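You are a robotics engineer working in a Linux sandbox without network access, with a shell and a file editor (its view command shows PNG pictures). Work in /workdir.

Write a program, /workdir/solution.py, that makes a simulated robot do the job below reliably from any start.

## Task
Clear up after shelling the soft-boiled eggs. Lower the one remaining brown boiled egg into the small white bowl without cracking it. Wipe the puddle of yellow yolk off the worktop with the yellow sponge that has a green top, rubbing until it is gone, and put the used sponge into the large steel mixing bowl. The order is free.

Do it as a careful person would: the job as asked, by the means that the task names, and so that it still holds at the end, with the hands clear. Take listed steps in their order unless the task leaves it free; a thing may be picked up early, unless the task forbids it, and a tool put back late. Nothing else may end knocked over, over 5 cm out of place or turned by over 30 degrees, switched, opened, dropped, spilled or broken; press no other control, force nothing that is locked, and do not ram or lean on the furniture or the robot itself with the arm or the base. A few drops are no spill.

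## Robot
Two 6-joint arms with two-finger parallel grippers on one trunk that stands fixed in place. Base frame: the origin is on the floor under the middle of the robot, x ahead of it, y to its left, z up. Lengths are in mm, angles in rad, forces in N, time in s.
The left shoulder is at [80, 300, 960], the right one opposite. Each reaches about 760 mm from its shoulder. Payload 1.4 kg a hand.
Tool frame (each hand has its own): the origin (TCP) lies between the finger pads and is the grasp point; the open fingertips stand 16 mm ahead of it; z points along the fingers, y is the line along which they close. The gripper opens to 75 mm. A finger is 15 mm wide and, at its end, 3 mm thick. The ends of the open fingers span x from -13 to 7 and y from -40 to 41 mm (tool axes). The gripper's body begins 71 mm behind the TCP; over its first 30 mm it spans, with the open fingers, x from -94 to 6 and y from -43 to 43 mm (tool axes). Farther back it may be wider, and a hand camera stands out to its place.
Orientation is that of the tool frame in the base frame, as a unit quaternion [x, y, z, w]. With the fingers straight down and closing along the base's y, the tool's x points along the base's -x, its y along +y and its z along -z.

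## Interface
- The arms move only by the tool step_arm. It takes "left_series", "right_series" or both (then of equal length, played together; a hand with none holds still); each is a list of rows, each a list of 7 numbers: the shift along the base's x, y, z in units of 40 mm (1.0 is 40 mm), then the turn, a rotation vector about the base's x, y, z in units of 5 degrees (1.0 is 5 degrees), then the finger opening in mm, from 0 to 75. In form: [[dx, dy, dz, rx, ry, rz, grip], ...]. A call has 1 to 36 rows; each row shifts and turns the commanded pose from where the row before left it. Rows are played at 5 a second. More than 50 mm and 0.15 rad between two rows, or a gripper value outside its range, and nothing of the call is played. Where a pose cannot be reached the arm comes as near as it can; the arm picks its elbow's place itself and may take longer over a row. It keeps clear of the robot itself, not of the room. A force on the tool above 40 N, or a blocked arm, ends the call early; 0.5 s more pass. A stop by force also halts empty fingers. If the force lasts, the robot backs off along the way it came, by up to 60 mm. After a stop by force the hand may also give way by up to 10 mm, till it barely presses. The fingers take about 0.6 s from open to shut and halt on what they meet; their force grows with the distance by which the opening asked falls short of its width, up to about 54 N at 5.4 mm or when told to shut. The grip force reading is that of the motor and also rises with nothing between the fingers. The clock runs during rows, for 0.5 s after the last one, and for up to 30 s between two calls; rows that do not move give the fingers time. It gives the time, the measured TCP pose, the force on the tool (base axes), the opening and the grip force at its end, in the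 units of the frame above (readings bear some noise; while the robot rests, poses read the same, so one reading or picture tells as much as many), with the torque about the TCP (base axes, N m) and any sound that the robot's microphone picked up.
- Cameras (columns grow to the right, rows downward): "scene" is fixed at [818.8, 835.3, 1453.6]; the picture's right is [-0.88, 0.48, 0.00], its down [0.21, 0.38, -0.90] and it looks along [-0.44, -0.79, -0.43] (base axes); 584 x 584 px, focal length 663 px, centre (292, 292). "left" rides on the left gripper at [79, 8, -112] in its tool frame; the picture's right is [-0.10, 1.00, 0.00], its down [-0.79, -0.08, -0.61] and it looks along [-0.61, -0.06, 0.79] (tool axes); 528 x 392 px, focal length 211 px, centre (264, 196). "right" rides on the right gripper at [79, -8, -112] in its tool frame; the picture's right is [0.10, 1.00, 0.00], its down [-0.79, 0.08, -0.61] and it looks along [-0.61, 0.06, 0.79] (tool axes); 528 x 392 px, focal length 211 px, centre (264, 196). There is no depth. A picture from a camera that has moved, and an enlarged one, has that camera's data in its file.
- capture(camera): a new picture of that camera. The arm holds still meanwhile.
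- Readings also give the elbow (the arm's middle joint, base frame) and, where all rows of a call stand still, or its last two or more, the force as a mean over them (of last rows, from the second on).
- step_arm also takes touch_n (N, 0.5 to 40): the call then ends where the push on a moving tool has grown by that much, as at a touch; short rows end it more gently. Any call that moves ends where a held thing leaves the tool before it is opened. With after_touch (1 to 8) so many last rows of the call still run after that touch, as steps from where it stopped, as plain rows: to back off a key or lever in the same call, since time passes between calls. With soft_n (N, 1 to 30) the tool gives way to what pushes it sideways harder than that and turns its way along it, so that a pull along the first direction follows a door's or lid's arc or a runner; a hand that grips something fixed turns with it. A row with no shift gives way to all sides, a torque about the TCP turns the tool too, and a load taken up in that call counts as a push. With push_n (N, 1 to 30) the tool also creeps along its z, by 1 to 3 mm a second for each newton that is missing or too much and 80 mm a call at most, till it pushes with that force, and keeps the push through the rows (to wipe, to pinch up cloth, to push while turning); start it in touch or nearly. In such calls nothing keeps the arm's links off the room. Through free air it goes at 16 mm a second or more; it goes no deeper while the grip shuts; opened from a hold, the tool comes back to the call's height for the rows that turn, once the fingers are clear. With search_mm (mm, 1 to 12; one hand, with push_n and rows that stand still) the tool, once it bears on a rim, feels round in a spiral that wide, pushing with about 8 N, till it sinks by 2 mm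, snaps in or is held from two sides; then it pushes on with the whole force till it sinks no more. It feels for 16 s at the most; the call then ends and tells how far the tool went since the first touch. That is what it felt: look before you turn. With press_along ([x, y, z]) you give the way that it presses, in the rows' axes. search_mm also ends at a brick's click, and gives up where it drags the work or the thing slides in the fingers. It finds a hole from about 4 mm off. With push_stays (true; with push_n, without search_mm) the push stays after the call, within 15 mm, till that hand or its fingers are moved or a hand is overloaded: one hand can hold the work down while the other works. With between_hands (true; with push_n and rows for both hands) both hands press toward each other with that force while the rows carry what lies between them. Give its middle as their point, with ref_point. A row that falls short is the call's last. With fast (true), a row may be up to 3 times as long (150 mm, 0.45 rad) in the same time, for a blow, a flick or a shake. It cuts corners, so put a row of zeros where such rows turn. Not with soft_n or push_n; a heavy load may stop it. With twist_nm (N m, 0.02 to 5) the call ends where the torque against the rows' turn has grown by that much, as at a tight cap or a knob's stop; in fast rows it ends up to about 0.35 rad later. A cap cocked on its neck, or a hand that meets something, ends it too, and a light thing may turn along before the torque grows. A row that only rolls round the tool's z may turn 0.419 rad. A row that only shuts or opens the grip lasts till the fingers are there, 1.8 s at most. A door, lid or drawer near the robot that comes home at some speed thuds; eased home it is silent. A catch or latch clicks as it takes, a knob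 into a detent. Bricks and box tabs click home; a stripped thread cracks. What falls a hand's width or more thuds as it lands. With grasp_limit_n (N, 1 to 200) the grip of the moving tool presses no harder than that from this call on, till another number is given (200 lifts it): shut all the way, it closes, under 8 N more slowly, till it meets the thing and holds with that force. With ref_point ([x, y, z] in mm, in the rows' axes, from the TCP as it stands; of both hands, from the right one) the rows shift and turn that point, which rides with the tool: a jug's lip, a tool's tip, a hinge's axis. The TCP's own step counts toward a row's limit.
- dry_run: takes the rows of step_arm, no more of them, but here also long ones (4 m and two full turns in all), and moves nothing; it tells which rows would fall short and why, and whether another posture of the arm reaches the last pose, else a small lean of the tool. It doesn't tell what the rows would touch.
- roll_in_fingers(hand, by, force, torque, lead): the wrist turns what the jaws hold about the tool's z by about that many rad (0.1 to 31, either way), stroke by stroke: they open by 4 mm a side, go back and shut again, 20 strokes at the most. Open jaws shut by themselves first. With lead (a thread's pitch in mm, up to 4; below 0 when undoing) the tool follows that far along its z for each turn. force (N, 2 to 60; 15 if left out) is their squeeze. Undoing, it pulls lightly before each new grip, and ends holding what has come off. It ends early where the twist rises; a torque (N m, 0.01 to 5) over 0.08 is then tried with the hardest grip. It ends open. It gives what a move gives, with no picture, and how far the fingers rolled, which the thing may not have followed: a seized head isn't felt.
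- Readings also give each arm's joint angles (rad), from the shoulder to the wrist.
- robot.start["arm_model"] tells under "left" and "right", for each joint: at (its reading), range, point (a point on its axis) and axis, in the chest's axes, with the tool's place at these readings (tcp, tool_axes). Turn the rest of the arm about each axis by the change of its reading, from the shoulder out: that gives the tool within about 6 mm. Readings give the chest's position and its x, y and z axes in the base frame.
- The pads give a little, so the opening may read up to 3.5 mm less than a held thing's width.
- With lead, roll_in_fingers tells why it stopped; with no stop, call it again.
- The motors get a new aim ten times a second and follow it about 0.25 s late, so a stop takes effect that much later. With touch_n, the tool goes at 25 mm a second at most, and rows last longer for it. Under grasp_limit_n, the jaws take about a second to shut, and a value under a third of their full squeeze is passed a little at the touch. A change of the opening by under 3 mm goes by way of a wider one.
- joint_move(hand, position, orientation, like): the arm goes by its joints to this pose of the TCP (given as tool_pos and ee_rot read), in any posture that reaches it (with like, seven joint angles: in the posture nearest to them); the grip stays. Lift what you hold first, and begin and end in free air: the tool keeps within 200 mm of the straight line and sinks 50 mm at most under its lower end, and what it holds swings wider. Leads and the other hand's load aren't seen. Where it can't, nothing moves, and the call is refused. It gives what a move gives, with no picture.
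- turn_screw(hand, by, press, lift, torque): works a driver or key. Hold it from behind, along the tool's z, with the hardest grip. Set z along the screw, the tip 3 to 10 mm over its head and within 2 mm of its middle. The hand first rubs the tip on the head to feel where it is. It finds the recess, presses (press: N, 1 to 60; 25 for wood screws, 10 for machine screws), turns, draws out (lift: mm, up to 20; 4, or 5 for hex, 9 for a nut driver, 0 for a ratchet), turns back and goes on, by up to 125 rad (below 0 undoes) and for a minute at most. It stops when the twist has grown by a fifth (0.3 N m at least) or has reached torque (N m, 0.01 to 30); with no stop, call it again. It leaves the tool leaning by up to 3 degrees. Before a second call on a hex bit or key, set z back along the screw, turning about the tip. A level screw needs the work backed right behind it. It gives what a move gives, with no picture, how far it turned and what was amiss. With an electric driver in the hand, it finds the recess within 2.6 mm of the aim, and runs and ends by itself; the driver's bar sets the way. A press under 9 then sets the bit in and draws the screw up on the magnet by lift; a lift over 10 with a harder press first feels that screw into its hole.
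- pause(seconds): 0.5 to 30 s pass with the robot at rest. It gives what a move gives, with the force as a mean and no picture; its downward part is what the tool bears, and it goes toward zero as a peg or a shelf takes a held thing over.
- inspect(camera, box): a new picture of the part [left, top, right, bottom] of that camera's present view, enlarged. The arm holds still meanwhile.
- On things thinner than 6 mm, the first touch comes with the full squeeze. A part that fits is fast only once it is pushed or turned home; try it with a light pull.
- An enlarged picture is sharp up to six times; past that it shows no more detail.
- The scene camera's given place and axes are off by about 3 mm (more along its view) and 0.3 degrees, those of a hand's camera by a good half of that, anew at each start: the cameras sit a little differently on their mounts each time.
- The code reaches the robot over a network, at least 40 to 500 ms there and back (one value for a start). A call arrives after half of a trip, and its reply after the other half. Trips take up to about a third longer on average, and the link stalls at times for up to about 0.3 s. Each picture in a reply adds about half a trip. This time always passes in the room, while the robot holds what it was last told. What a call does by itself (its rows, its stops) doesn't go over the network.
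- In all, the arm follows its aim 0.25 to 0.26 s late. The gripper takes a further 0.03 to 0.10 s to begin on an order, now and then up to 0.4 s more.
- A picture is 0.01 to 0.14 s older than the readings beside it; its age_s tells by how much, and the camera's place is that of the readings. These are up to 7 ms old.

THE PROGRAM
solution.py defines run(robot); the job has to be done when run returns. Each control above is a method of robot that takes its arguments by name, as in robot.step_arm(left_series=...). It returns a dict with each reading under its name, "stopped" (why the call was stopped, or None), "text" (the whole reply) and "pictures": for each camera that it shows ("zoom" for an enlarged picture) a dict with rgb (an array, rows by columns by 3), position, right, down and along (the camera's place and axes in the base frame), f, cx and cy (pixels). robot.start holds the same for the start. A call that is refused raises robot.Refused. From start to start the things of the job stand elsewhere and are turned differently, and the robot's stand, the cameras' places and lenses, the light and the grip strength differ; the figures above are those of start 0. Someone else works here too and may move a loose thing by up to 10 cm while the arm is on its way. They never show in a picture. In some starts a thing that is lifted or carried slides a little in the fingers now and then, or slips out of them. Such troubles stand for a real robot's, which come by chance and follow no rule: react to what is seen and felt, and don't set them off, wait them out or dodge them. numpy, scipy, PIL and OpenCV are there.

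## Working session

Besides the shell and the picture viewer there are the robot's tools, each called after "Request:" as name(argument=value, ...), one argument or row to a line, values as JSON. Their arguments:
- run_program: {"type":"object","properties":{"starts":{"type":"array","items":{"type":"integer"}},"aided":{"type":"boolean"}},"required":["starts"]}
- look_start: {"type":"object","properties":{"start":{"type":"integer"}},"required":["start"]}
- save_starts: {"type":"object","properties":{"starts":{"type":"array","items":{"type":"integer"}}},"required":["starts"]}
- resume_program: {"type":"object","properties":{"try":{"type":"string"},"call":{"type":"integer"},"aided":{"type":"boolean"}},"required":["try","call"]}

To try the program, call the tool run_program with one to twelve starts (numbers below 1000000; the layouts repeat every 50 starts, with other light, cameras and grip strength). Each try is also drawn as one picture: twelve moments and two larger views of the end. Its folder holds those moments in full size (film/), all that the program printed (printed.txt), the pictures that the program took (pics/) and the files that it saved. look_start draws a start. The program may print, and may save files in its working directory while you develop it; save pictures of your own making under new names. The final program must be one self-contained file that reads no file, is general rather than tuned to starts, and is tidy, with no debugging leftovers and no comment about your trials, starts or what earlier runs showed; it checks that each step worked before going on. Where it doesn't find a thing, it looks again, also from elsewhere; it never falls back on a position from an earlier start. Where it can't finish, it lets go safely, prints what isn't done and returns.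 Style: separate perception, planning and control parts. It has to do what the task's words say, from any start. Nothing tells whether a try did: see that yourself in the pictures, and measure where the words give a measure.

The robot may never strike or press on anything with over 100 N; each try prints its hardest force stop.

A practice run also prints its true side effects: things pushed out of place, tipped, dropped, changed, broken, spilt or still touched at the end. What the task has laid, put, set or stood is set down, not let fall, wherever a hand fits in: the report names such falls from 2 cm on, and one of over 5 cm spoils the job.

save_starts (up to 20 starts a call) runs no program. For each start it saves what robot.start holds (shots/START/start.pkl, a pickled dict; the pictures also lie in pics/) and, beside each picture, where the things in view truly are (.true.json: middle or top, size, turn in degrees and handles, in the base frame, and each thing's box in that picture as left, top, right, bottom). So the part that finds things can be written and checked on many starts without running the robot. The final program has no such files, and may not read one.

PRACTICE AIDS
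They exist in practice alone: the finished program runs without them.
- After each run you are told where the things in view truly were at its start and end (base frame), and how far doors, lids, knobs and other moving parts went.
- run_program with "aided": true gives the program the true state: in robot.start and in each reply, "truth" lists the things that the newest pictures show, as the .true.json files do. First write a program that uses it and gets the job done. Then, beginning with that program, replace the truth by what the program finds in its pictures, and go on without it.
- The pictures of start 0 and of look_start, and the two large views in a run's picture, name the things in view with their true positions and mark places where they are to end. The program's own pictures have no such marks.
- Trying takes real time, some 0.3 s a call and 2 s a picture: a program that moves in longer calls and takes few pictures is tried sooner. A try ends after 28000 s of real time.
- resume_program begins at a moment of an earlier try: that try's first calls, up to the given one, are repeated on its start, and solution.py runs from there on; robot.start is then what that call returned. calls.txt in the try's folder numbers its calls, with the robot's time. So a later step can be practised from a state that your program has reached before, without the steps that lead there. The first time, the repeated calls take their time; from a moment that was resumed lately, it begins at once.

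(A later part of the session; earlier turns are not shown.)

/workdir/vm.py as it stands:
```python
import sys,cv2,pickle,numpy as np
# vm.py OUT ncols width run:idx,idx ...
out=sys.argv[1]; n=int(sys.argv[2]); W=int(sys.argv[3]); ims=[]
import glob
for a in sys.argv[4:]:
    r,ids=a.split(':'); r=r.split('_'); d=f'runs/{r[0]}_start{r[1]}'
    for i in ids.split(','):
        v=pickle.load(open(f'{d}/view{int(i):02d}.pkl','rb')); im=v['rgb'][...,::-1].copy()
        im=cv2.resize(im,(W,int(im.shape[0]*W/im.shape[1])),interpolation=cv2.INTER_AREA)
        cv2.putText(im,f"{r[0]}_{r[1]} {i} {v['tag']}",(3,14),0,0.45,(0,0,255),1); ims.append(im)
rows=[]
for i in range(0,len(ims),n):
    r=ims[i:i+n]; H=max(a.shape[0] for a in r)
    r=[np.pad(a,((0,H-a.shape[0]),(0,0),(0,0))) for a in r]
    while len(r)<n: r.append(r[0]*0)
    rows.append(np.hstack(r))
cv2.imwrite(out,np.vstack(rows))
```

```bash
cd /workdir && cat src/2_plan.py
```

```text
# ======================================================================================
# Planning
# ======================================================================================

OPEN = 75.0
NUDGE_OPENING, RIM_OPENING = 32.0, 40.0
BOWL_SHIFT = 35.0  # how far the white bowl may be slid, once, so that it stays in its place
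EGG_IN_TOOL = np.array([-1.0, 0.0, 6.5])  # near the fingertips, so that the egg meets the bowl before they do
LINE_OF_SIGHT = np.linspace(EGG_IN_TOOL, (79, 0, -112), 9)  # from the grip to the hand's camera
SPONGE_GRIP_HEIGHT = 14.0  # of the TCP over the sponge's middle: the fingertips stay off the worktop
EGG_FRAGILITY, SPONGE_FRAGILITY = 0.5, 0.15
TURN_STEP = 15.0
TURNS = np.arange(-6, 7) * TURN_STEP  # by which the sponge may be turned on the worktop, in degrees


def tool_axes(heading, tilt, roll=0.0):
    """Fingers leaning from straight down toward a heading, then rolled; all in degrees."""
    return yawed(heading) @ about(Y, -np.radians(tilt)) @ np.diag([-1.0, 1.0, -1.0]) @ yawed(roll)


def angle_between(a, b):
    return np.degrees(np.linalg.norm(rotation_vector(a @ np.swapaxes(b, -1, -2)), axis=-1))


class ArmModel:
    """An arm's kinematics, with the joint offsets by which the hand differs from its readings.

    Joints: base, shoulder, elbow, wrist pitch, wrist yaw, roll.
    """
    SHOULDER, UPPER, FORE, LINK, ELBOW_BEND = 20.0, 264.0, 252.3, 74.0, 0.240
    WRIST = np.array([-44.0, 0.0, -166.5])
    LONGEST, EASY = 513.0, 490.0  # from the shoulder to the wrist's pitch joint
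    LOW = np.array([-1.5, -1.2, 0.0, -1.5, -1.45, -2.0])
    HIGH = np.array([1.5, 2.0, 2.9, 1.5, 1.45, 2.0])
    STRIDE = np.array([0.09, 0.06, 0.09, 0.12, 0.12, 0.14])  # in one row; more makes the arm sway

    def __init__(self, base):
        self.base = base
        self.offsets = np.zeros(4)
        self.sightings = []

    def bearing(self, point):
        return math.degrees(math.atan2(point[1] - self.base[1], point[0] - self.base[0]))

    def offset_axes(self, place, axes):
        """The axes of the base, of the three pitch joints, of the yaw and of the roll."""
        pitch = unit(np.cross(UP, place + axes @ self.WRIST - self.base))
        roll = axes[..., 2] + 0 * pitch
        return np.stack([UP + 0 * pitch, pitch, unit(np.cross(pitch, roll)), roll], axis=-1)

    def true_axes(self, place, read):
        return rotation(self.offset_axes(place, read) @ self.offsets) @ read

    def read_axes(self, place, true):
        read = true
        for _ in range(3):
            read = rotation(-self.offset_axes(place, read) @ self.offsets) @ true
        return read

    def calibrate(self, place, read, normals, weights):
        """Find the offsets that make the room's edges, as seen so far, run along the base's axes."""
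        axes = self.offset_axes(place, read)
        if len(normals) < 30:
            return
        if not self.sightings:
            turns = np.radians(grid(*[np.arange(-10, 10.1, 1.25)] * 3))
            votes = np.exp(-(np.abs(rotation(turns) @ normals.T).min(axis=1) / 0.018) ** 2) @ weights
            self.offsets = np.linalg.pinv(axes) @ turns[votes.argmax()]
        self.sightings.append((axes, normals, weights))

        def residuals(offsets):
            skews = [np.abs(n @ rotation(a @ offsets).T).min(axis=1) * w / 0.012 for a, n, w in self.sightings]
            skews = np.concatenate(skews)
            return np.concatenate([skews / np.sqrt(1 + skews ** 2), offsets / 0.04])

        self.offsets = least_squares(residuals, self.offsets, x_scale=0.01, max_nfev=30).x

    def inverse(self, place, read):
        """Joint angles, and the stretch that the pose asks of the arm."""
        wrist = place + read @ self.WRIST - self.base
        base = np.arctan2(wrist[..., 1], wrist[..., 0])
        local = about(UP, -base) @ read
        pitch = np.arctan2(local[..., 0, 2], local[..., 2, 2]) % (2 * math.pi)
        yaw = np.arcsin(np.clip(local[..., 1, 2], -1, 1))
        roll = np.arctan2(local[..., 1, 0], local[..., 1, 1])
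        out = np.linalg.norm(wrist[..., :2], axis=-1) - self.SHOULDER - self.LINK * np.sin(pitch)
        up = wrist[..., 2] - self.LINK * np.cos(pitch)
        stretch = np.hypot(out, up)
        elbow = np.arccos((np.clip(stretch, 50, self.LONGEST) ** 2 - self.UPPER ** 2 - self.FORE ** 2)
                          / (2 * self.UPPER * self.FORE))
        shoulder = np.arctan2(out, up) - np.arctan2(self.FORE * np.sin(elbow), self.UPPER + self.FORE * np.cos(elbow))
        elbow = elbow + self.ELBOW_BEND
        return np.stack([base, shoulder, elbow, pitch - shoulder - elbow, yaw, roll], axis=-1), stretch

    def forward(self, joints):
        base, shoulder, elbow, bend, yaw, roll = np.moveaxis(joints, -1, 0)
        pitch = shoulder + elbow + bend
        links = ((self.UPPER, shoulder), (self.FORE, shoulder + elbow - self.ELBOW_BEND), (self.LINK, pitch))
        out = self.SHOULDER + sum(length * np.sin(angle) for length, angle in links)
        up = sum(length * np.cos(angle) for length, angle in links)
        read = about(UP, base) @ about(Y, pitch) @ about(X, -yaw) @ about(UP, roll)
        return self.base + np.stack([out * np.cos(base), out * np.sin(base), up], axis=-1) - read @ self.WRIST, read

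    def nearest(self, place, true):
        """The pose itself or, where the arm cannot take it, one near it that it can."""
        joints, _ = self.inverse(place, self.read_axes(place, true))
        place, read = self.forward(np.clip(joints, self.LOW, self.HIGH))
        return place, self.true_axes(place, read)

    def strain(self, place, true):
        """0 for an easy pose, about 5 at the end of the reach or of a joint's range, steeply more beyond."""
        joints, stretch = self.inverse(place, self.read_axes(place, true))
        room = np.minimum(joints - self.LOW, self.HIGH - joints).min(axis=-1)
        tight = np.maximum((stretch - self.EASY) / (self.LONGEST - self.EASY), 1 - room / 0.15).clip(0)
        return 5 * tight ** 2 + 100 * (tight - 1).clip(0)


def hand_points(opening):
    """Points on the hand, in the tool frame: those of the fingers' ends, and all the others."""
    def fingers(heights):
        points = []
        for z in heights:
            back = np.interp(z, (-57, -40, -20, 0, 16), (-94, -48, -27, -15, -8))
            thick = np.interp(z, (-57, 0, 16), (26, 5, 3))
            sides = np.outer((-1, 1), (opening / 2, opening / 2 + thick)).ravel()
            points.append(grid(np.linspace(back, 6, 2 + int(-back / 25)), sides, [z]))
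        return np.vstack(points)

    plate = grid((-94, -60, -25, 6), np.linspace(-43, 43, 5), (-72, -89))
    ring = circle(8) * 29
    housing = np.vstack([ring + (-44, 0, z) for z in (-103, -118, -140, -165, -190)])
    stalk = grid(np.linspace(-15, 75, 10), (-7, 7), (-4, 4))
    stalk[:, 2] += -123.5 + 0.09 * stalk[:, 0]
    camera = grid((-11, 11), (-19, 0, 19), (-11, 11)) @ about(Y, -0.65).T + (86, 0, -120)
    return fingers((16, 4, -8)), np.vstack([fingers((-20, -32, -44, -57, -69)), plate, housing, stalk, camera])


def placed(points, place, axes):
    """Points of the tool frame in the base frame, for one pose or many."""
    return points @ np.swapaxes(axes, -1, -2) + place[..., None, :]


def gap_to_wall(points, shape, foot):
    """Distance from a bowl's wall; less outside it, where a point may be part of a finger that pierces it."""
    spot = np.stack([flat_distance(points, foot), points[..., 2] - foot[2]], axis=-1)
    wall, gap = np.array(shape.wall, float), np.inf
    for a, b in zip(wall, wall[1:]):
        along = ((spot - a) @ (b - a) / ((b - a) @ (b - a))).clip(0, 1)
        gap = np.minimum(gap, np.linalg.norm(spot - a - along[..., None] * (b - a), axis=-1))
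    return gap - 12 * (height_over_bowl(points, shape, foot) < 0)


def gap_to_bowl(points, shape, foot):
    """Distance from the drum that encloses a bowl, below 0 inside it: nothing is to get under the rim."""
    beside, above = flat_distance(points, foot) - shape.radius, points[..., 2] - foot[2] - shape.height
    return np.hypot(beside.clip(0), above.clip(0)) + np.maximum(beside, above).clip(None, 0)


def height_over_bowl(points, shape, foot):
    return points[..., 2] - foot[2] - np.interp(flat_distance(points, foot), *np.array(shape.wall).T)


class Worktop:
    """What is known of the things on the worktop."""

    def __init__(self):
        self.bowls = {}
        self.egg = None
        self.sponge = None
        self.yolk = None

    def gap(self, points, skip=None):
        """The least distance of these points from all things but `skip`."""
        gaps = [np.full(points.shape[:-1], 500.0)]
        gaps += [gap_to_bowl(points, shape, foot) for shape, foot in self.bowls.items() if shape is not skip]
        if self.egg is not None and self.egg is not skip:
            gaps.append(np.linalg.norm(points - self.egg.centre, axis=-1) - EGG_HALF[0])
        if self.sponge is not None and self.sponge is not skip:
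            gaps.append((np.abs((points - self.sponge.centre) @ self.sponge.axes) - SPONGE_HALF).max(axis=-1))
        return np.min(gaps, axis=0).min(axis=-1)

    def overhang(self, place):
        """How far a place may lie in front of the worktop, which surely reaches as near as the yolk."""
        return 0 * place[..., 0] if self.yolk is None else (self.yolk[0] - 45 - place[..., 0]).clip(0)


def crowding(gap, wanted):
    """0 with the wanted gap, 5 with half of it, 20 at a touch."""
    return 20 * (1 - gap / wanted).clip(0) ** 2


def pose_cost(model, worktop, place, axes, opening, target):
    """How awkward poses are in which the fingers work on `target`."""
    place = place + 0 * axes[..., 0]
    cost = model.strain(place, axes)
    likely = cost < cost.min() + 40
    tips, rest = (placed(points, place[likely], axes[likely]) for points in hand_points(opening))
    cost[likely] += (crowding(np.minimum(worktop.gap(tips, target), worktop.gap(rest, target)), 32)
                     + crowding(rest[..., 2].min(axis=-1) - WORKTOP, 24))
    cost[~likely] += 100
    return cost


def straight(start, end, step=35.0, turn=6.0):
    """Evenly spaced poses after `start`, up to `end`."""
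    count = math.ceil(max(1, np.linalg.norm(end[0] - start[0]) / step, angle_between(start[1], end[1]) / turn))
    share = np.arange(1, count + 1)[:, None] / count
    return start[0] + share * (end[0] - start[0]), rotation(share * rotation_vector(end[1] @ start[1].T)) @ start[1]


def plan_route(model, worktop, start, end, body, laden):
    """Poses that lead from `start` to `end` and keep the points of `body` off the things."""
    def detours(pose):
        inward = unit((model.base - pose[0]) * (1, 1, 0))
        return [model.nearest(pose[0] + UP * up + inward * back, pose[1])
                for up, back in ((0, 0), (45, 0), (95, 0), (150, 40), (0, 50), (70, 70), (140, 130))]

    def cost(a, b):
        length = np.linalg.norm(b[0] - a[0])
        places, axes = model.nearest(*straight(a, b, step=15))
        points = placed(body, places, axes)
        tight = (crowding(worktop.gap(points), 35) + crowding(points[..., 2].min(axis=-1) - WORKTOP, 25)
                 + laden * worktop.overhang(places) / 50)
        return tight.mean() * (length + 2 * angle_between(a[1], b[1])) / 15 + length / 40

    firsts = [(cost(start, pose), pose) for pose in detours(start)]
    lasts = [(cost(pose, end), pose) for pose in detours(end)]
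    (_, first), (_, last) = min(itertools.product(firsts, lasts),
                                key=lambda pair: pair[0][0] + cost(pair[0][1], pair[1][1]) + pair[1][0])
    return [first, last, end]


def backed_off(pose, distance):
    """A pose from which the open fingers can slide down round what lies at `pose`."""
    place, axes = pose
    return place + unit(0.6 * UP - axes[..., 2]) * distance, axes


def grip_cost(model, worktop, place, axes, target):
    """How awkward grips are, counting fingers that come down out of line and a camera that cannot see them."""
    above, _ = model.nearest(*backed_off((place, axes), 48))
    askew = ((above - model.nearest(place, axes)[0]) * axes[..., 1]).sum(axis=-1)
    hidden = crowding(worktop.gap(placed(LINE_OF_SIGHT, place, axes), target), 24)
    return pose_cost(model, worktop, place, axes, OPEN, target) + (askew / 3) ** 2 + hidden


def plan_look(model, target, height, before):
    """A pose this high over the worktop, and short of the target, with the fingers pointing at it."""
    heading = model.bearing(target)
    place = np.array([*target[:2], WORKTOP + height]) - yawed(heading)[:, 0] * before
    tilts = np.arange(14.0, 60.0, 2.0)
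    axes = tool_axes(heading, tilts)
    cost = model.strain(place, axes) + np.abs(tilts - 0.85 * math.degrees(math.atan2(before, height))) / 10
    return model.nearest(place, axes[cost.argmin()])


def plan_bowl_look(model, worktop, shape, camera, body):
    """A pose from which the hand's camera (a view in the tool frame) sees the most of a bowl's rim."""
    top = worktop.bowls[shape] + UP * shape.height
    heading = model.bearing(top)
    before, above, tilt = grid(np.arange(0, 121, 15), np.arange(60, 131, 14), np.arange(14, 57, 3)).T
    place, axes = top + np.outer(above, UP) - np.outer(before, yawed(heading)[:, 0]), tool_axes(heading, tilt)
    rim = top + circle(24) * (shape.radius + np.resize((-8, 15), 24))[:, None]
    hidden = 1 - camera.sees((rim - place[:, None]) @ axes).mean(axis=-1)
    steepness = unit(place + axes @ camera.origin - top)[:, 2]
    cost = (model.strain(place, axes) + crowding(worktop.gap(placed(body, place, axes)), 40) + 20 * hidden ** 2
            + 60 * (0.6 - steepness).clip(0) ** 2 + above / 40 + worktop.overhang(place) / 30)
    best = cost.argmin()
    note('bowl look', before[best], above[best], tilt[best], 'hidden', float(hidden[best]), 'steep', steepness[best], cost[best])  #DEV
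    return model.nearest(place[best], axes[best])


def plan_egg_grasp(model, worktop, present, inertia):
    """A grip as nearly across the egg as the reach allows, since narrow fingers fit best into the bowl; and its cost.

    `inertia` weighs each degree by which the hand has to turn from its `present` axes.
    """
    egg = worktop.egg
    swing, tilt = grid(np.arange(-80, 81, 4), np.arange(14, 55, 3)).T
    axes = tool_axes(model.bearing(egg.centre) + swing, tilt)
    place = egg.centre - axes @ EGG_IN_TOOL
    lengthwise = axes[..., 1] @ egg.axes[:, 0]
    cost = (grip_cost(model, worktop, place, axes, egg) + 8 * lengthwise ** 2 + (swing / 45) ** 2
            + ((tilt - 26) / 15) ** 2)
    best = (cost + inertia * angle_between(axes, present)).argmin()
    note('egg grasp', swing[best], tilt[best], cost[best])  #DEV
    return (place[best], axes[best]), cost[best]


def plan_sponge_grasp(model, worktop, sponge, deeper=0.0):
    """A grip across the sponge's width in which it can also be rubbed flat over the yolk."""
    end, tilt, behind = grid((0, 180), np.arange(20, 53, 2), (3, 10, 17, 24)).T
    ahead = yawed(sponge.yaw + end)[..., 0]
    axes = tool_axes(sponge.yaw + end, tilt)
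    place = sponge.centre + UP * (SPONGE_GRIP_HEIGHT - deeper) - ahead * behind[:, None]
    heading = model.bearing(worktop.yolk)
    wiping = worktop.yolk + UP * 25 + np.outer(25 - behind, yawed(heading)[:, 0])
    wiping = model.strain(wiping, tool_axes(heading, tilt))
    awkward = grip_cost(model, worktop, place, axes, worktop.sponge)
    cost = awkward + np.minimum(wiping, 5 + wiping / 10) + ((tilt - 28) / 20) ** 2 + (behind / 14) ** 2
    best = cost.argmin()
    return (place[best], axes[best]), cost[best] - (cost - awkward).min()


def better_places(model, worktop):
    """Shifts of the sponge, each with the cost of gripping it there after each of the TURNS."""
    sponge = worktop.sponge
    spare = max(sponge.centre[0] - worktop.yolk[0], 0.0)  # the worktop surely reaches as near as the yolk
    for pull, aside in grid(np.linspace(0, spare, 1 + round(spare / 30)), (-40, 0, 40)):
        shift = np.array([-pull, aside, 0.0])
        centre = sponge.centre + shift
        tight = (crowding(worktop.gap(centre[None], sponge) - 54, 20)
                 + crowding(flat_distance(centre, worktop.yolk) - 65, 35))
        yaws = sponge.yaw + TURNS
        grasp = np.array([plan_sponge_grasp(model, worktop, Thing(centre, yawed(yaw)))[1] for yaw in yaws])
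        skew = wrap(yaws - model.bearing(centre), 180)
        out_of_reach = 25 + flat_distance(centre, model.base) / 10
        yield shift, (np.minimum(2 * grasp, out_of_reach) + (skew / 25) ** 2 * (grasp < 12)
                      + tight + np.linalg.norm(shift) / 40 + np.abs(TURNS) / 60)


def plan_nudge(model, worktop):
    """How the fingertips, pressed on the sponge's top, can slide and turn it to where it can be gripped.

    Gives the opening, the tool's axes at the start, the shift and the turn in degrees.
    """
    sponge = worktop.sponge
    swings = TURNS[1:-1]
    styles = [(tilt, 0) for tilt in (25, 35, 44, 52)] + list(itertools.product((55, 63, 70), (-80, 80)))
    tilt, roll = np.repeat(np.array(styles, float), len(swings), axis=0).T
    swing = np.tile(swings, len(styles))
    axes = tool_axes(model.bearing(sponge.centre) + swing, tilt, roll)

    def press_cost(centre):
        cost = (swing / 60) ** 2 + (tilt / 60) ** 2
        for opening, group in ((NUDGE_OPENING, roll == 0), (0.0, roll != 0)):
            place, _ = pressing_pose(centre, axes[group])
            cost[group] += pose_cost(model, worktop, place, axes[group], opening, sponge)
        return cost

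    first, options = press_cost(sponge.centre), []
    for shift, outcomes in better_places(model, worktop):
        last = press_cost(sponge.centre + shift)
        for index, (turn, outcome) in itertools.product(range(len(axes)), zip(TURNS, outcomes)):
            if swing[index] + turn in swings and not (turn and roll[index]) and (shift[0] or turn):
                options.append((outcome + first[index] + last[index + round(turn / TURN_STEP)], index, shift, turn))
    cost, index, shift, turn = min(options, key=lambda option: option[0])
    note('nudge', cost, (tilt[index], roll[index]), swing[index], shift, turn)  #DEV
    return (0.0 if roll[index] else NUDGE_OPENING), axes[index], shift, turn


def pressing_pose(centre, axes):
    """The pose in which the fingertips touch the middle of the sponge's top."""
    return centre + UP * (SPONGE_HALF[2] + 4) - axes @ np.array([-1.0, 0.0, 14.0]), axes


def plan_pinch(model, worktop):
    """A grip on as much of a corner or end of the sponge as the open fingers get round, and its cost."""
    sponge = worktop.sponge
    ring = circle(180)
    rim = ring / np.abs(ring / SPONGE_HALF).max(axis=1, keepdims=True) @ yawed(sponge.yaw).T
    swing, tilt = grid(np.arange(-60, 61, 4), np.arange(24, 55, 3)).T
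    heading = model.bearing(sponge.centre) + swing
    places, bites = [], []
    for frame in yawed(heading):
        points = rim @ frame
        depth, side, _ = points[points[:, 0].argsort()].T
        left, right = np.maximum.accumulate(side), np.minimum.accumulate(side)
        last = np.flatnonzero((left - right < OPEN - 2) & (depth < 0))[-1]
        middle = (left[last] + right[last]) / 2
        places.append(sponge.centre + frame @ (depth[last] - 10, middle, SPONGE_GRIP_HEIGHT - 6))
        bites.append(depth[last] - depth[0])
    place, axes = np.array(places), tool_axes(heading, tilt)
    cost = grip_cost(model, worktop, place, axes, sponge) + ((45 - np.array(bites)).clip(0) / 8) ** 2
    best = cost.argmin()
    note('pinch', swing[best], tilt[best], bites[best], cost[best])  #DEV
    return (place[best], axes[best]), cost[best]


def plan_pull(worktop, pose):
    """A way back from the hob and upward that is clear for as far as the hand may spring."""
    aside, rise = grid(np.arange(-30, 31, 10), (30, 40, 50, 60)).T
    ways = yawed(aside) @ about(Y, np.radians(rise)) @ -X
    places = pose[0] + ways[:, None] * np.arange(25, 201, 25)[:, None]
    gaps = worktop.gap(placed(np.vstack(hand_points(40)), places, pose[1]), worktop.sponge)
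    return ways[(crowding(gaps, 50).sum(axis=1) + (aside / 20) ** 2 + rise / 15).argmin()]


def plan_lay_down(model, worktop, grip):
    """The pose in which to let go of the sponge, pinched in the pose `grip`, at a better place."""
    centre, options = worktop.sponge.centre, []
    for shift, outcomes in better_places(model, worktop):
        place, axes = centre + shift + yawed(TURNS) @ (grip[0] - centre), yawed(TURNS) @ grip[1]
        cost = outcomes + pose_cost(model, worktop, place, axes, OPEN, worktop.sponge) + crowding(-shift[:1], 50)
        options += zip(cost, place, axes)
    return min(options, key=lambda option: option[0])[1:]


def plan_topple(model, worktop):
    """The poses between which the shut fingers push over the sponge that stands on its side, and their cost."""
    sponge = worktop.sponge
    way, swing, tilt = grid((-1, 1), np.arange(-60, 61, 15), np.arange(15, 61, 5)).T  # -1 leaves it green side up
    push = np.outer(way, unit(sponge.axes[:, 2] * (1, 1, 0)))
    axes = tool_axes(model.bearing(sponge.centre) + swing, tilt)
    place = sponge.centre + UP * 13 - axes[..., 2] * 16
    start, end, landing = place - push * 52, place + push * 35, sponge.centre + push * 50
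    cost = (pose_cost(model, worktop, start, axes, 0.0, None) + pose_cost(model, worktop, end, axes, 0.0, sponge)
            + crowding(worktop.gap(landing[:, None], sponge) - 25, 30) + worktop.overhang(landing) / 2 + 8 * way)
    best = cost.argmin()
    note('topple', way[best], swing[best], tilt[best], cost[best])  #DEV
    return (start[best], axes[best]), (end[best], axes[best]), cost[best]


def plan_strokes(worktop, spots, along, count):
    """Where to land the sponge, one stroke after another, so that it covers the most yolk that is left.

    The sponge takes up what lies under it but pushes aside what its edge meets, so it
    is lifted between strokes, and each stroke is short and runs along its length.
    """
    axes = np.column_stack([along, np.cross(UP, along)])
    cells, amounts = np.unique(np.round(spots @ axes / 4) * 4, axis=0, return_counts=True)
    amounts = np.sqrt(amounts)
    places = grid(*(np.arange(low - 12, high + 13, 4) for low, high in zip(cells.min(axis=0), cells.max(axis=0))))
    offsets = (places[:, None] - cells) / (40, 22)
    cover = np.exp(-(offsets ** 6 + 0.15 * offsets ** 2).sum(axis=-1))
    room = worktop.gap((places @ axes.T + UP * WORKTOP)[:, None] + np.outer((-110, -50, 0, 40), along))
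    appeal, chosen = (room / 45).clip(0.01, 1) ** 8, []
    for _ in range(count):
        best = (cover @ amounts * appeal).argmax()
        amounts *= 1 - 0.7 * cover[best]
        appeal[np.abs(places - places[best])[:, 1] < 6] *= 0.85
        chosen.append(axes @ places[best])
    return chosen


def plan_rubbing(place, along, lift, dragging):
    """The aims for rubbing to and fro about `place` and rising by `lift`; or for only dragging, backward."""
    if dragging:
        far, near = place + along * 24, place - along * 32
        return [near, near + lift] + 2 * [far + lift, far, near, near + lift]
    return [place + along * way for way in (22, -26, 30, -30, 30, -12)] + [place + 0.36 * lift, place + lift]


def plan_set_down(model, worktop, shape, load, opening, fragility):
    """How to bring `load` (points in the tool frame) lowest into a bowl with the hand clear of the rim.

    `fragility` weighs each mm that the load would sink when let go. Gives the pose over the bowl,
    the pose in it, and the room that the hand has there, less what the arm lacks in reach.
    """
    foot = worktop.bowls[shape]
    heading = model.bearing(foot)
    outward = yawed(heading)[:, 0]
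    tips, rest = hand_points(opening)
    swing, tilt, ahead = grid((-24, 0, 24), np.arange(0, 61, 2), np.arange(-24, 25, 4)).T
    axes = tool_axes(heading + swing, tilt)
    place = foot + np.outer(ahead, outward) - axes @ load.mean(axis=0)
    place[:, 2] -= np.minimum(*(height_over_bowl(placed(points, place, axes), shape, foot).min(axis=-1) - margin
                                for points, margin in ((load, 0), (tips, 7))))
    heights = placed(load, place, axes)[..., 2]
    over = place + np.outer(foot[2] + shape.height + 28 - heights.min(axis=-1), UP - 0.1 * outward)
    middle = heights.mean(axis=-1)
    cost = (model.strain(place, axes) + 0.2 * model.strain(over - 15 * outward, axes)
            + ((middle - middle.min()) * fragility) ** 2 + (swing / 20) ** 2 + (ahead * fragility / 5) ** 2)
    likely = np.argsort(cost)[:400]
    gap = np.inf
    for share in (0.0, 0.15, 0.3, 0.5, 0.75):
        points = placed(rest, *model.nearest(place[likely] + share * (over - place)[likely], axes[likely]))
        gap = np.minimum(gap, gap_to_wall(points, shape, foot).min(axis=-1))
        gap = np.minimum(gap, np.minimum(worktop.gap(points, shape), points[..., 2].min(axis=-1) - WORKTOP))
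    choice = (cost[likely] + 1.5 * crowding(gap, 17)).argmin()
    best = likely[choice]
    note('set down', swing[best], tilt[best], 'ahead', ahead[best], 'middle', middle[best], middle.min(), 'gap', gap[choice], 'cost', cost[best])  #DEV
    inside = place[best], axes[best]
    room = gap[choice] - np.linalg.norm(model.nearest(*inside)[0] - place[best])
    return model.nearest(over[best], axes[best]), inside, room


def room_for_egg(model, worktop):
    """The room that the hand will have in the white bowl, even with a poor grip on the egg."""
    load = EGG_SURFACE[::5] @ about(Y, -0.65).T + EGG_IN_TOOL - (3, 0, 1)
    return plan_set_down(model, worktop, WHITE_BOWL, load, 57, EGG_FRAGILITY)[2]


def plan_bowl_shift(model, worktop):
    """A grip on the white bowl's rim, and a shift into easier reach and away from the egg."""
    foot, egg = worktop.bowls[WHITE_BOWL], worktop.egg.centre
    feet = foot + circle(24) * BOWL_SHIFT
    astray = (np.abs(feet[:, 0] - egg[0] - 20) - 40).clip(0)  # the worktop is surely free in line with the egg
    cost = (((flat_distance(feet, model.base) - 570).clip(0) / 12) ** 2 + (astray / 4) ** 2
            + crowding(flat_distance(feet, egg) - 100, 70))
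    shift = feet[cost.argmin()] - foot
    swing, tilt, roll = grid(np.arange(-90, 91, 10), np.arange(10, 41, 4), (-90, 90)).T
    heading = model.bearing(foot) + swing
    axes = tool_axes(heading, tilt, roll)
    place = foot + UP * (WHITE_BOWL.height - 6) - yawed(heading)[..., 0] * (WHITE_BOWL.radius - 4)
    cost = ((tilt - 20) / 6) ** 2 + (swing / 50) ** 2
    for by in (0, shift, UP * 50, shift + UP * 50):
        cost += pose_cost(model, worktop, place + by, axes, RIM_OPENING, WHITE_BOWL)
    best = cost.argmin()
    note('bowl shift', shift, swing[best], tilt[best], roll[best], cost[best])  #DEV
    return (place[best], axes[best]), shift
```

```bash
cd /workdir && ls runs/046_start610 | head -20; ls runs/046_start610/pics | head -30; sed -n 25,40p runs/046_start610/calls.txt; cat runs/046_start610/printed.txt; cat src/9_dev.py
```

```text
calls.txt
film
film.png
log.txt
pics
printed.txt
solution.py
view00.pkl
view01.pkl
view02.pkl
view03.pkl
view04.pkl
view05.pkl
view06.pkl
view07.pkl
view08.pkl
view09.pkl
view10.pkl
view11.pkl
view12.pkl
000_left.json
000_left.png
000_right.json
000_right.png
000_scene.json
000_scene.png
006_scene.json
006_scene.png
009_scene.json
009_scene.png
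010_left.json
010_left.png
012_left.json
012_left.png
015_left.json
015_left.png
017_left.json
017_left.png
022_left.json
022_left.png
038_left.json
038_left.png
039_scene.json
039_scene.png
041_scene.json
041_scene.png
042_left.json
042_left.png
044_left.json
044_left.png
25 39.8 s step_arm
26 40.8 s step_arm
27 42.2 s step_arm
28 44.1 s step_arm
29 44.9 s joint_move
30 47.9 s step_arm
31 48.0 s capture
32 48.6 s capture
33 52.9 s step_arm
34 52.9 s capture
35 53.4 s capture
36 55.6 s step_arm
37 55.7 s capture
38 58.2 s step_arm
39 58.3 s capture
40 59.4 s step_arm
Setback: stopped in row 12 (left hand): the held thing left the tool; the commanded pose is now the measured one
Setback: the egg is not between the fingers
Setback: the egg lies where the fingers cannot get round it
Setback: the egg is no longer in view
Setback: the egg is no longer in view
Setback: the egg is no longer in view
Setback: the egg lies where the fingers cannot get round it
Setback: the egg is no longer in view
Setback: a force holds the hand back
Setback: a force holds the hand back
Setback: a force holds the hand back
NOT done: lowering the egg whole into the white bowl
RESULT False True True


# ---- development only
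import pickle, sys
np.set_printoptions(precision=1, suppress=True, linewidth=200)
TRUTH, KEPT, LOGF = {}, [], []
NAMES = {'egg': 'boiled egg', 'white bowl': 'cereal bowl', 'steel bowl': 'steel mixing bowl', 'sponge': 'sponge'}
_print = print
def note(*a):
    if not LOGF: LOGF.append(open('log.txt', 'w'))
    _print(*[f'{x:.2f}' if isinstance(x, float) else x for x in a], file=LOGF[0], flush=True)
    if a[0] == 'RESULT': _print(*a)
def print(*a):
    if not a[0].startswith('Done'): note('!!', *a); _print(*a)
class Recorder:
    def __init__(self, robot):
        self.r, self.start, self.Refused = robot, robot.start, robot.Refused
        self.eat(robot.start)
    def eat(self, reply):
        for t in reply.pop('truth', []):
            old = TRUTH.get(t['name'])
            TRUTH[t['name']] = t
            if old and 'bowl' in t['name'] and np.linalg.norm(np.subtract(old['centre'], t['centre'])) > 1.5: note('MOVED', t['name'], old['centre'], t['centre'])
        return reply
    def __getattr__(self, n):
        return lambda **k: self.eat(getattr(self.r, n)(**k))
def tyaw(t):
    if 'corners' not in t: return t['yaw']
    c = np.array(t['corners']); a, b = c[0]-c[1], c[2]-c[1]
    d = a if np.linalg.norm(a[:2]) > np.linalg.norm(b[:2]) else b
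    return wrap(math.degrees(math.atan2(d[1], d[0])), 180)
def trace(arm, r, n):
    t = TRUTH.get('boiled egg' if arm.side == 'left' else 'sponge')
    extra = {k: v for k, v in r.items() if isinstance(v, str) and k not in ('text', 'stopped')}
    p, A = arm.pose
    tt = f"| {np.array(t['centre']).astype(int)} y{tyaw(t):.0f} {t.get('top_z','')} tool {np.round((t['centre'] - p) @ A).astype(int)}" if t else ''
    f = sys._getframe(2); names = []
    while f and len(names) < 3: names.append(f.f_code.co_name); f = f.f_back
    note(f"{r['clock']:.0f} {arm.side[0]} {'<'.join(x for x in names if x != 'follow')} {n}", p, f"h{math.degrees(math.atan2(-A[0,1],A[1,1])):.0f} t{math.degrees(math.acos(-A[2,2])):.0f}", 'lag', np.round(arm.lag).astype(int), f"F{np.linalg.norm(r[arm.side+'_force']):.0f} w{arm.width} {r[arm.side+'_finger_force']}", tt, extra or '')
def compare(name, tag, found):
    t = TRUTH.get(NAMES[name])
    if found is None: return note('  see', name, tag, None)
    if isinstance(found, Thing):
        note('  see', name, tag, found.centre, round(found.yaw), *(('err', found.centre - t['centre'], round(wrap(found.yaw - tyaw(t), 180))) if t else ()))
    else:
        note('  see', name, tag, found, *(('err', (found - t['centre'])[:2]) if t else ()))
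def keep(arm, view):
    f = sys._getframe(2)
    KEPT.append(dict(rgb=view.rgb, position=view.origin, right=view.axes[0], down=view.axes[1], along=view.axes[2], f=view.focal, cx=view.middle[0]+.5, cy=view.middle[1]+.5,
                     side=arm.side, pose=arm.pose, read=arm.read_axes, level=arm.level, width=arm.width, held=arm.held and (arm.held.centre, arm.held.axes), truth=dict(TRUTH), tag=f.f_code.co_name))
    pickle.dump(KEPT[-1], open(f'view{len(KEPT)-1:02d}.pkl', 'wb'))
    note('  view', len(KEPT) - 1, f.f_code.co_name, 'offsets', np.degrees(arm.model.offsets))
def finale(robot, worktop):
    if worktop.yolk is not None:
        u, v = np.clip(View(robot.start['pictures']['scene']).project(worktop.yolk), 90, 584 - 90)
        robot.inspect(camera='scene', box=[int(u - 90), int(v - 90), int(u + 90), int(v + 90)])
```

```bash
cd /workdir && python3 vm.py m.png 3 520 046_610:2,3,4,5,6,7
```

```text
(no output)
```

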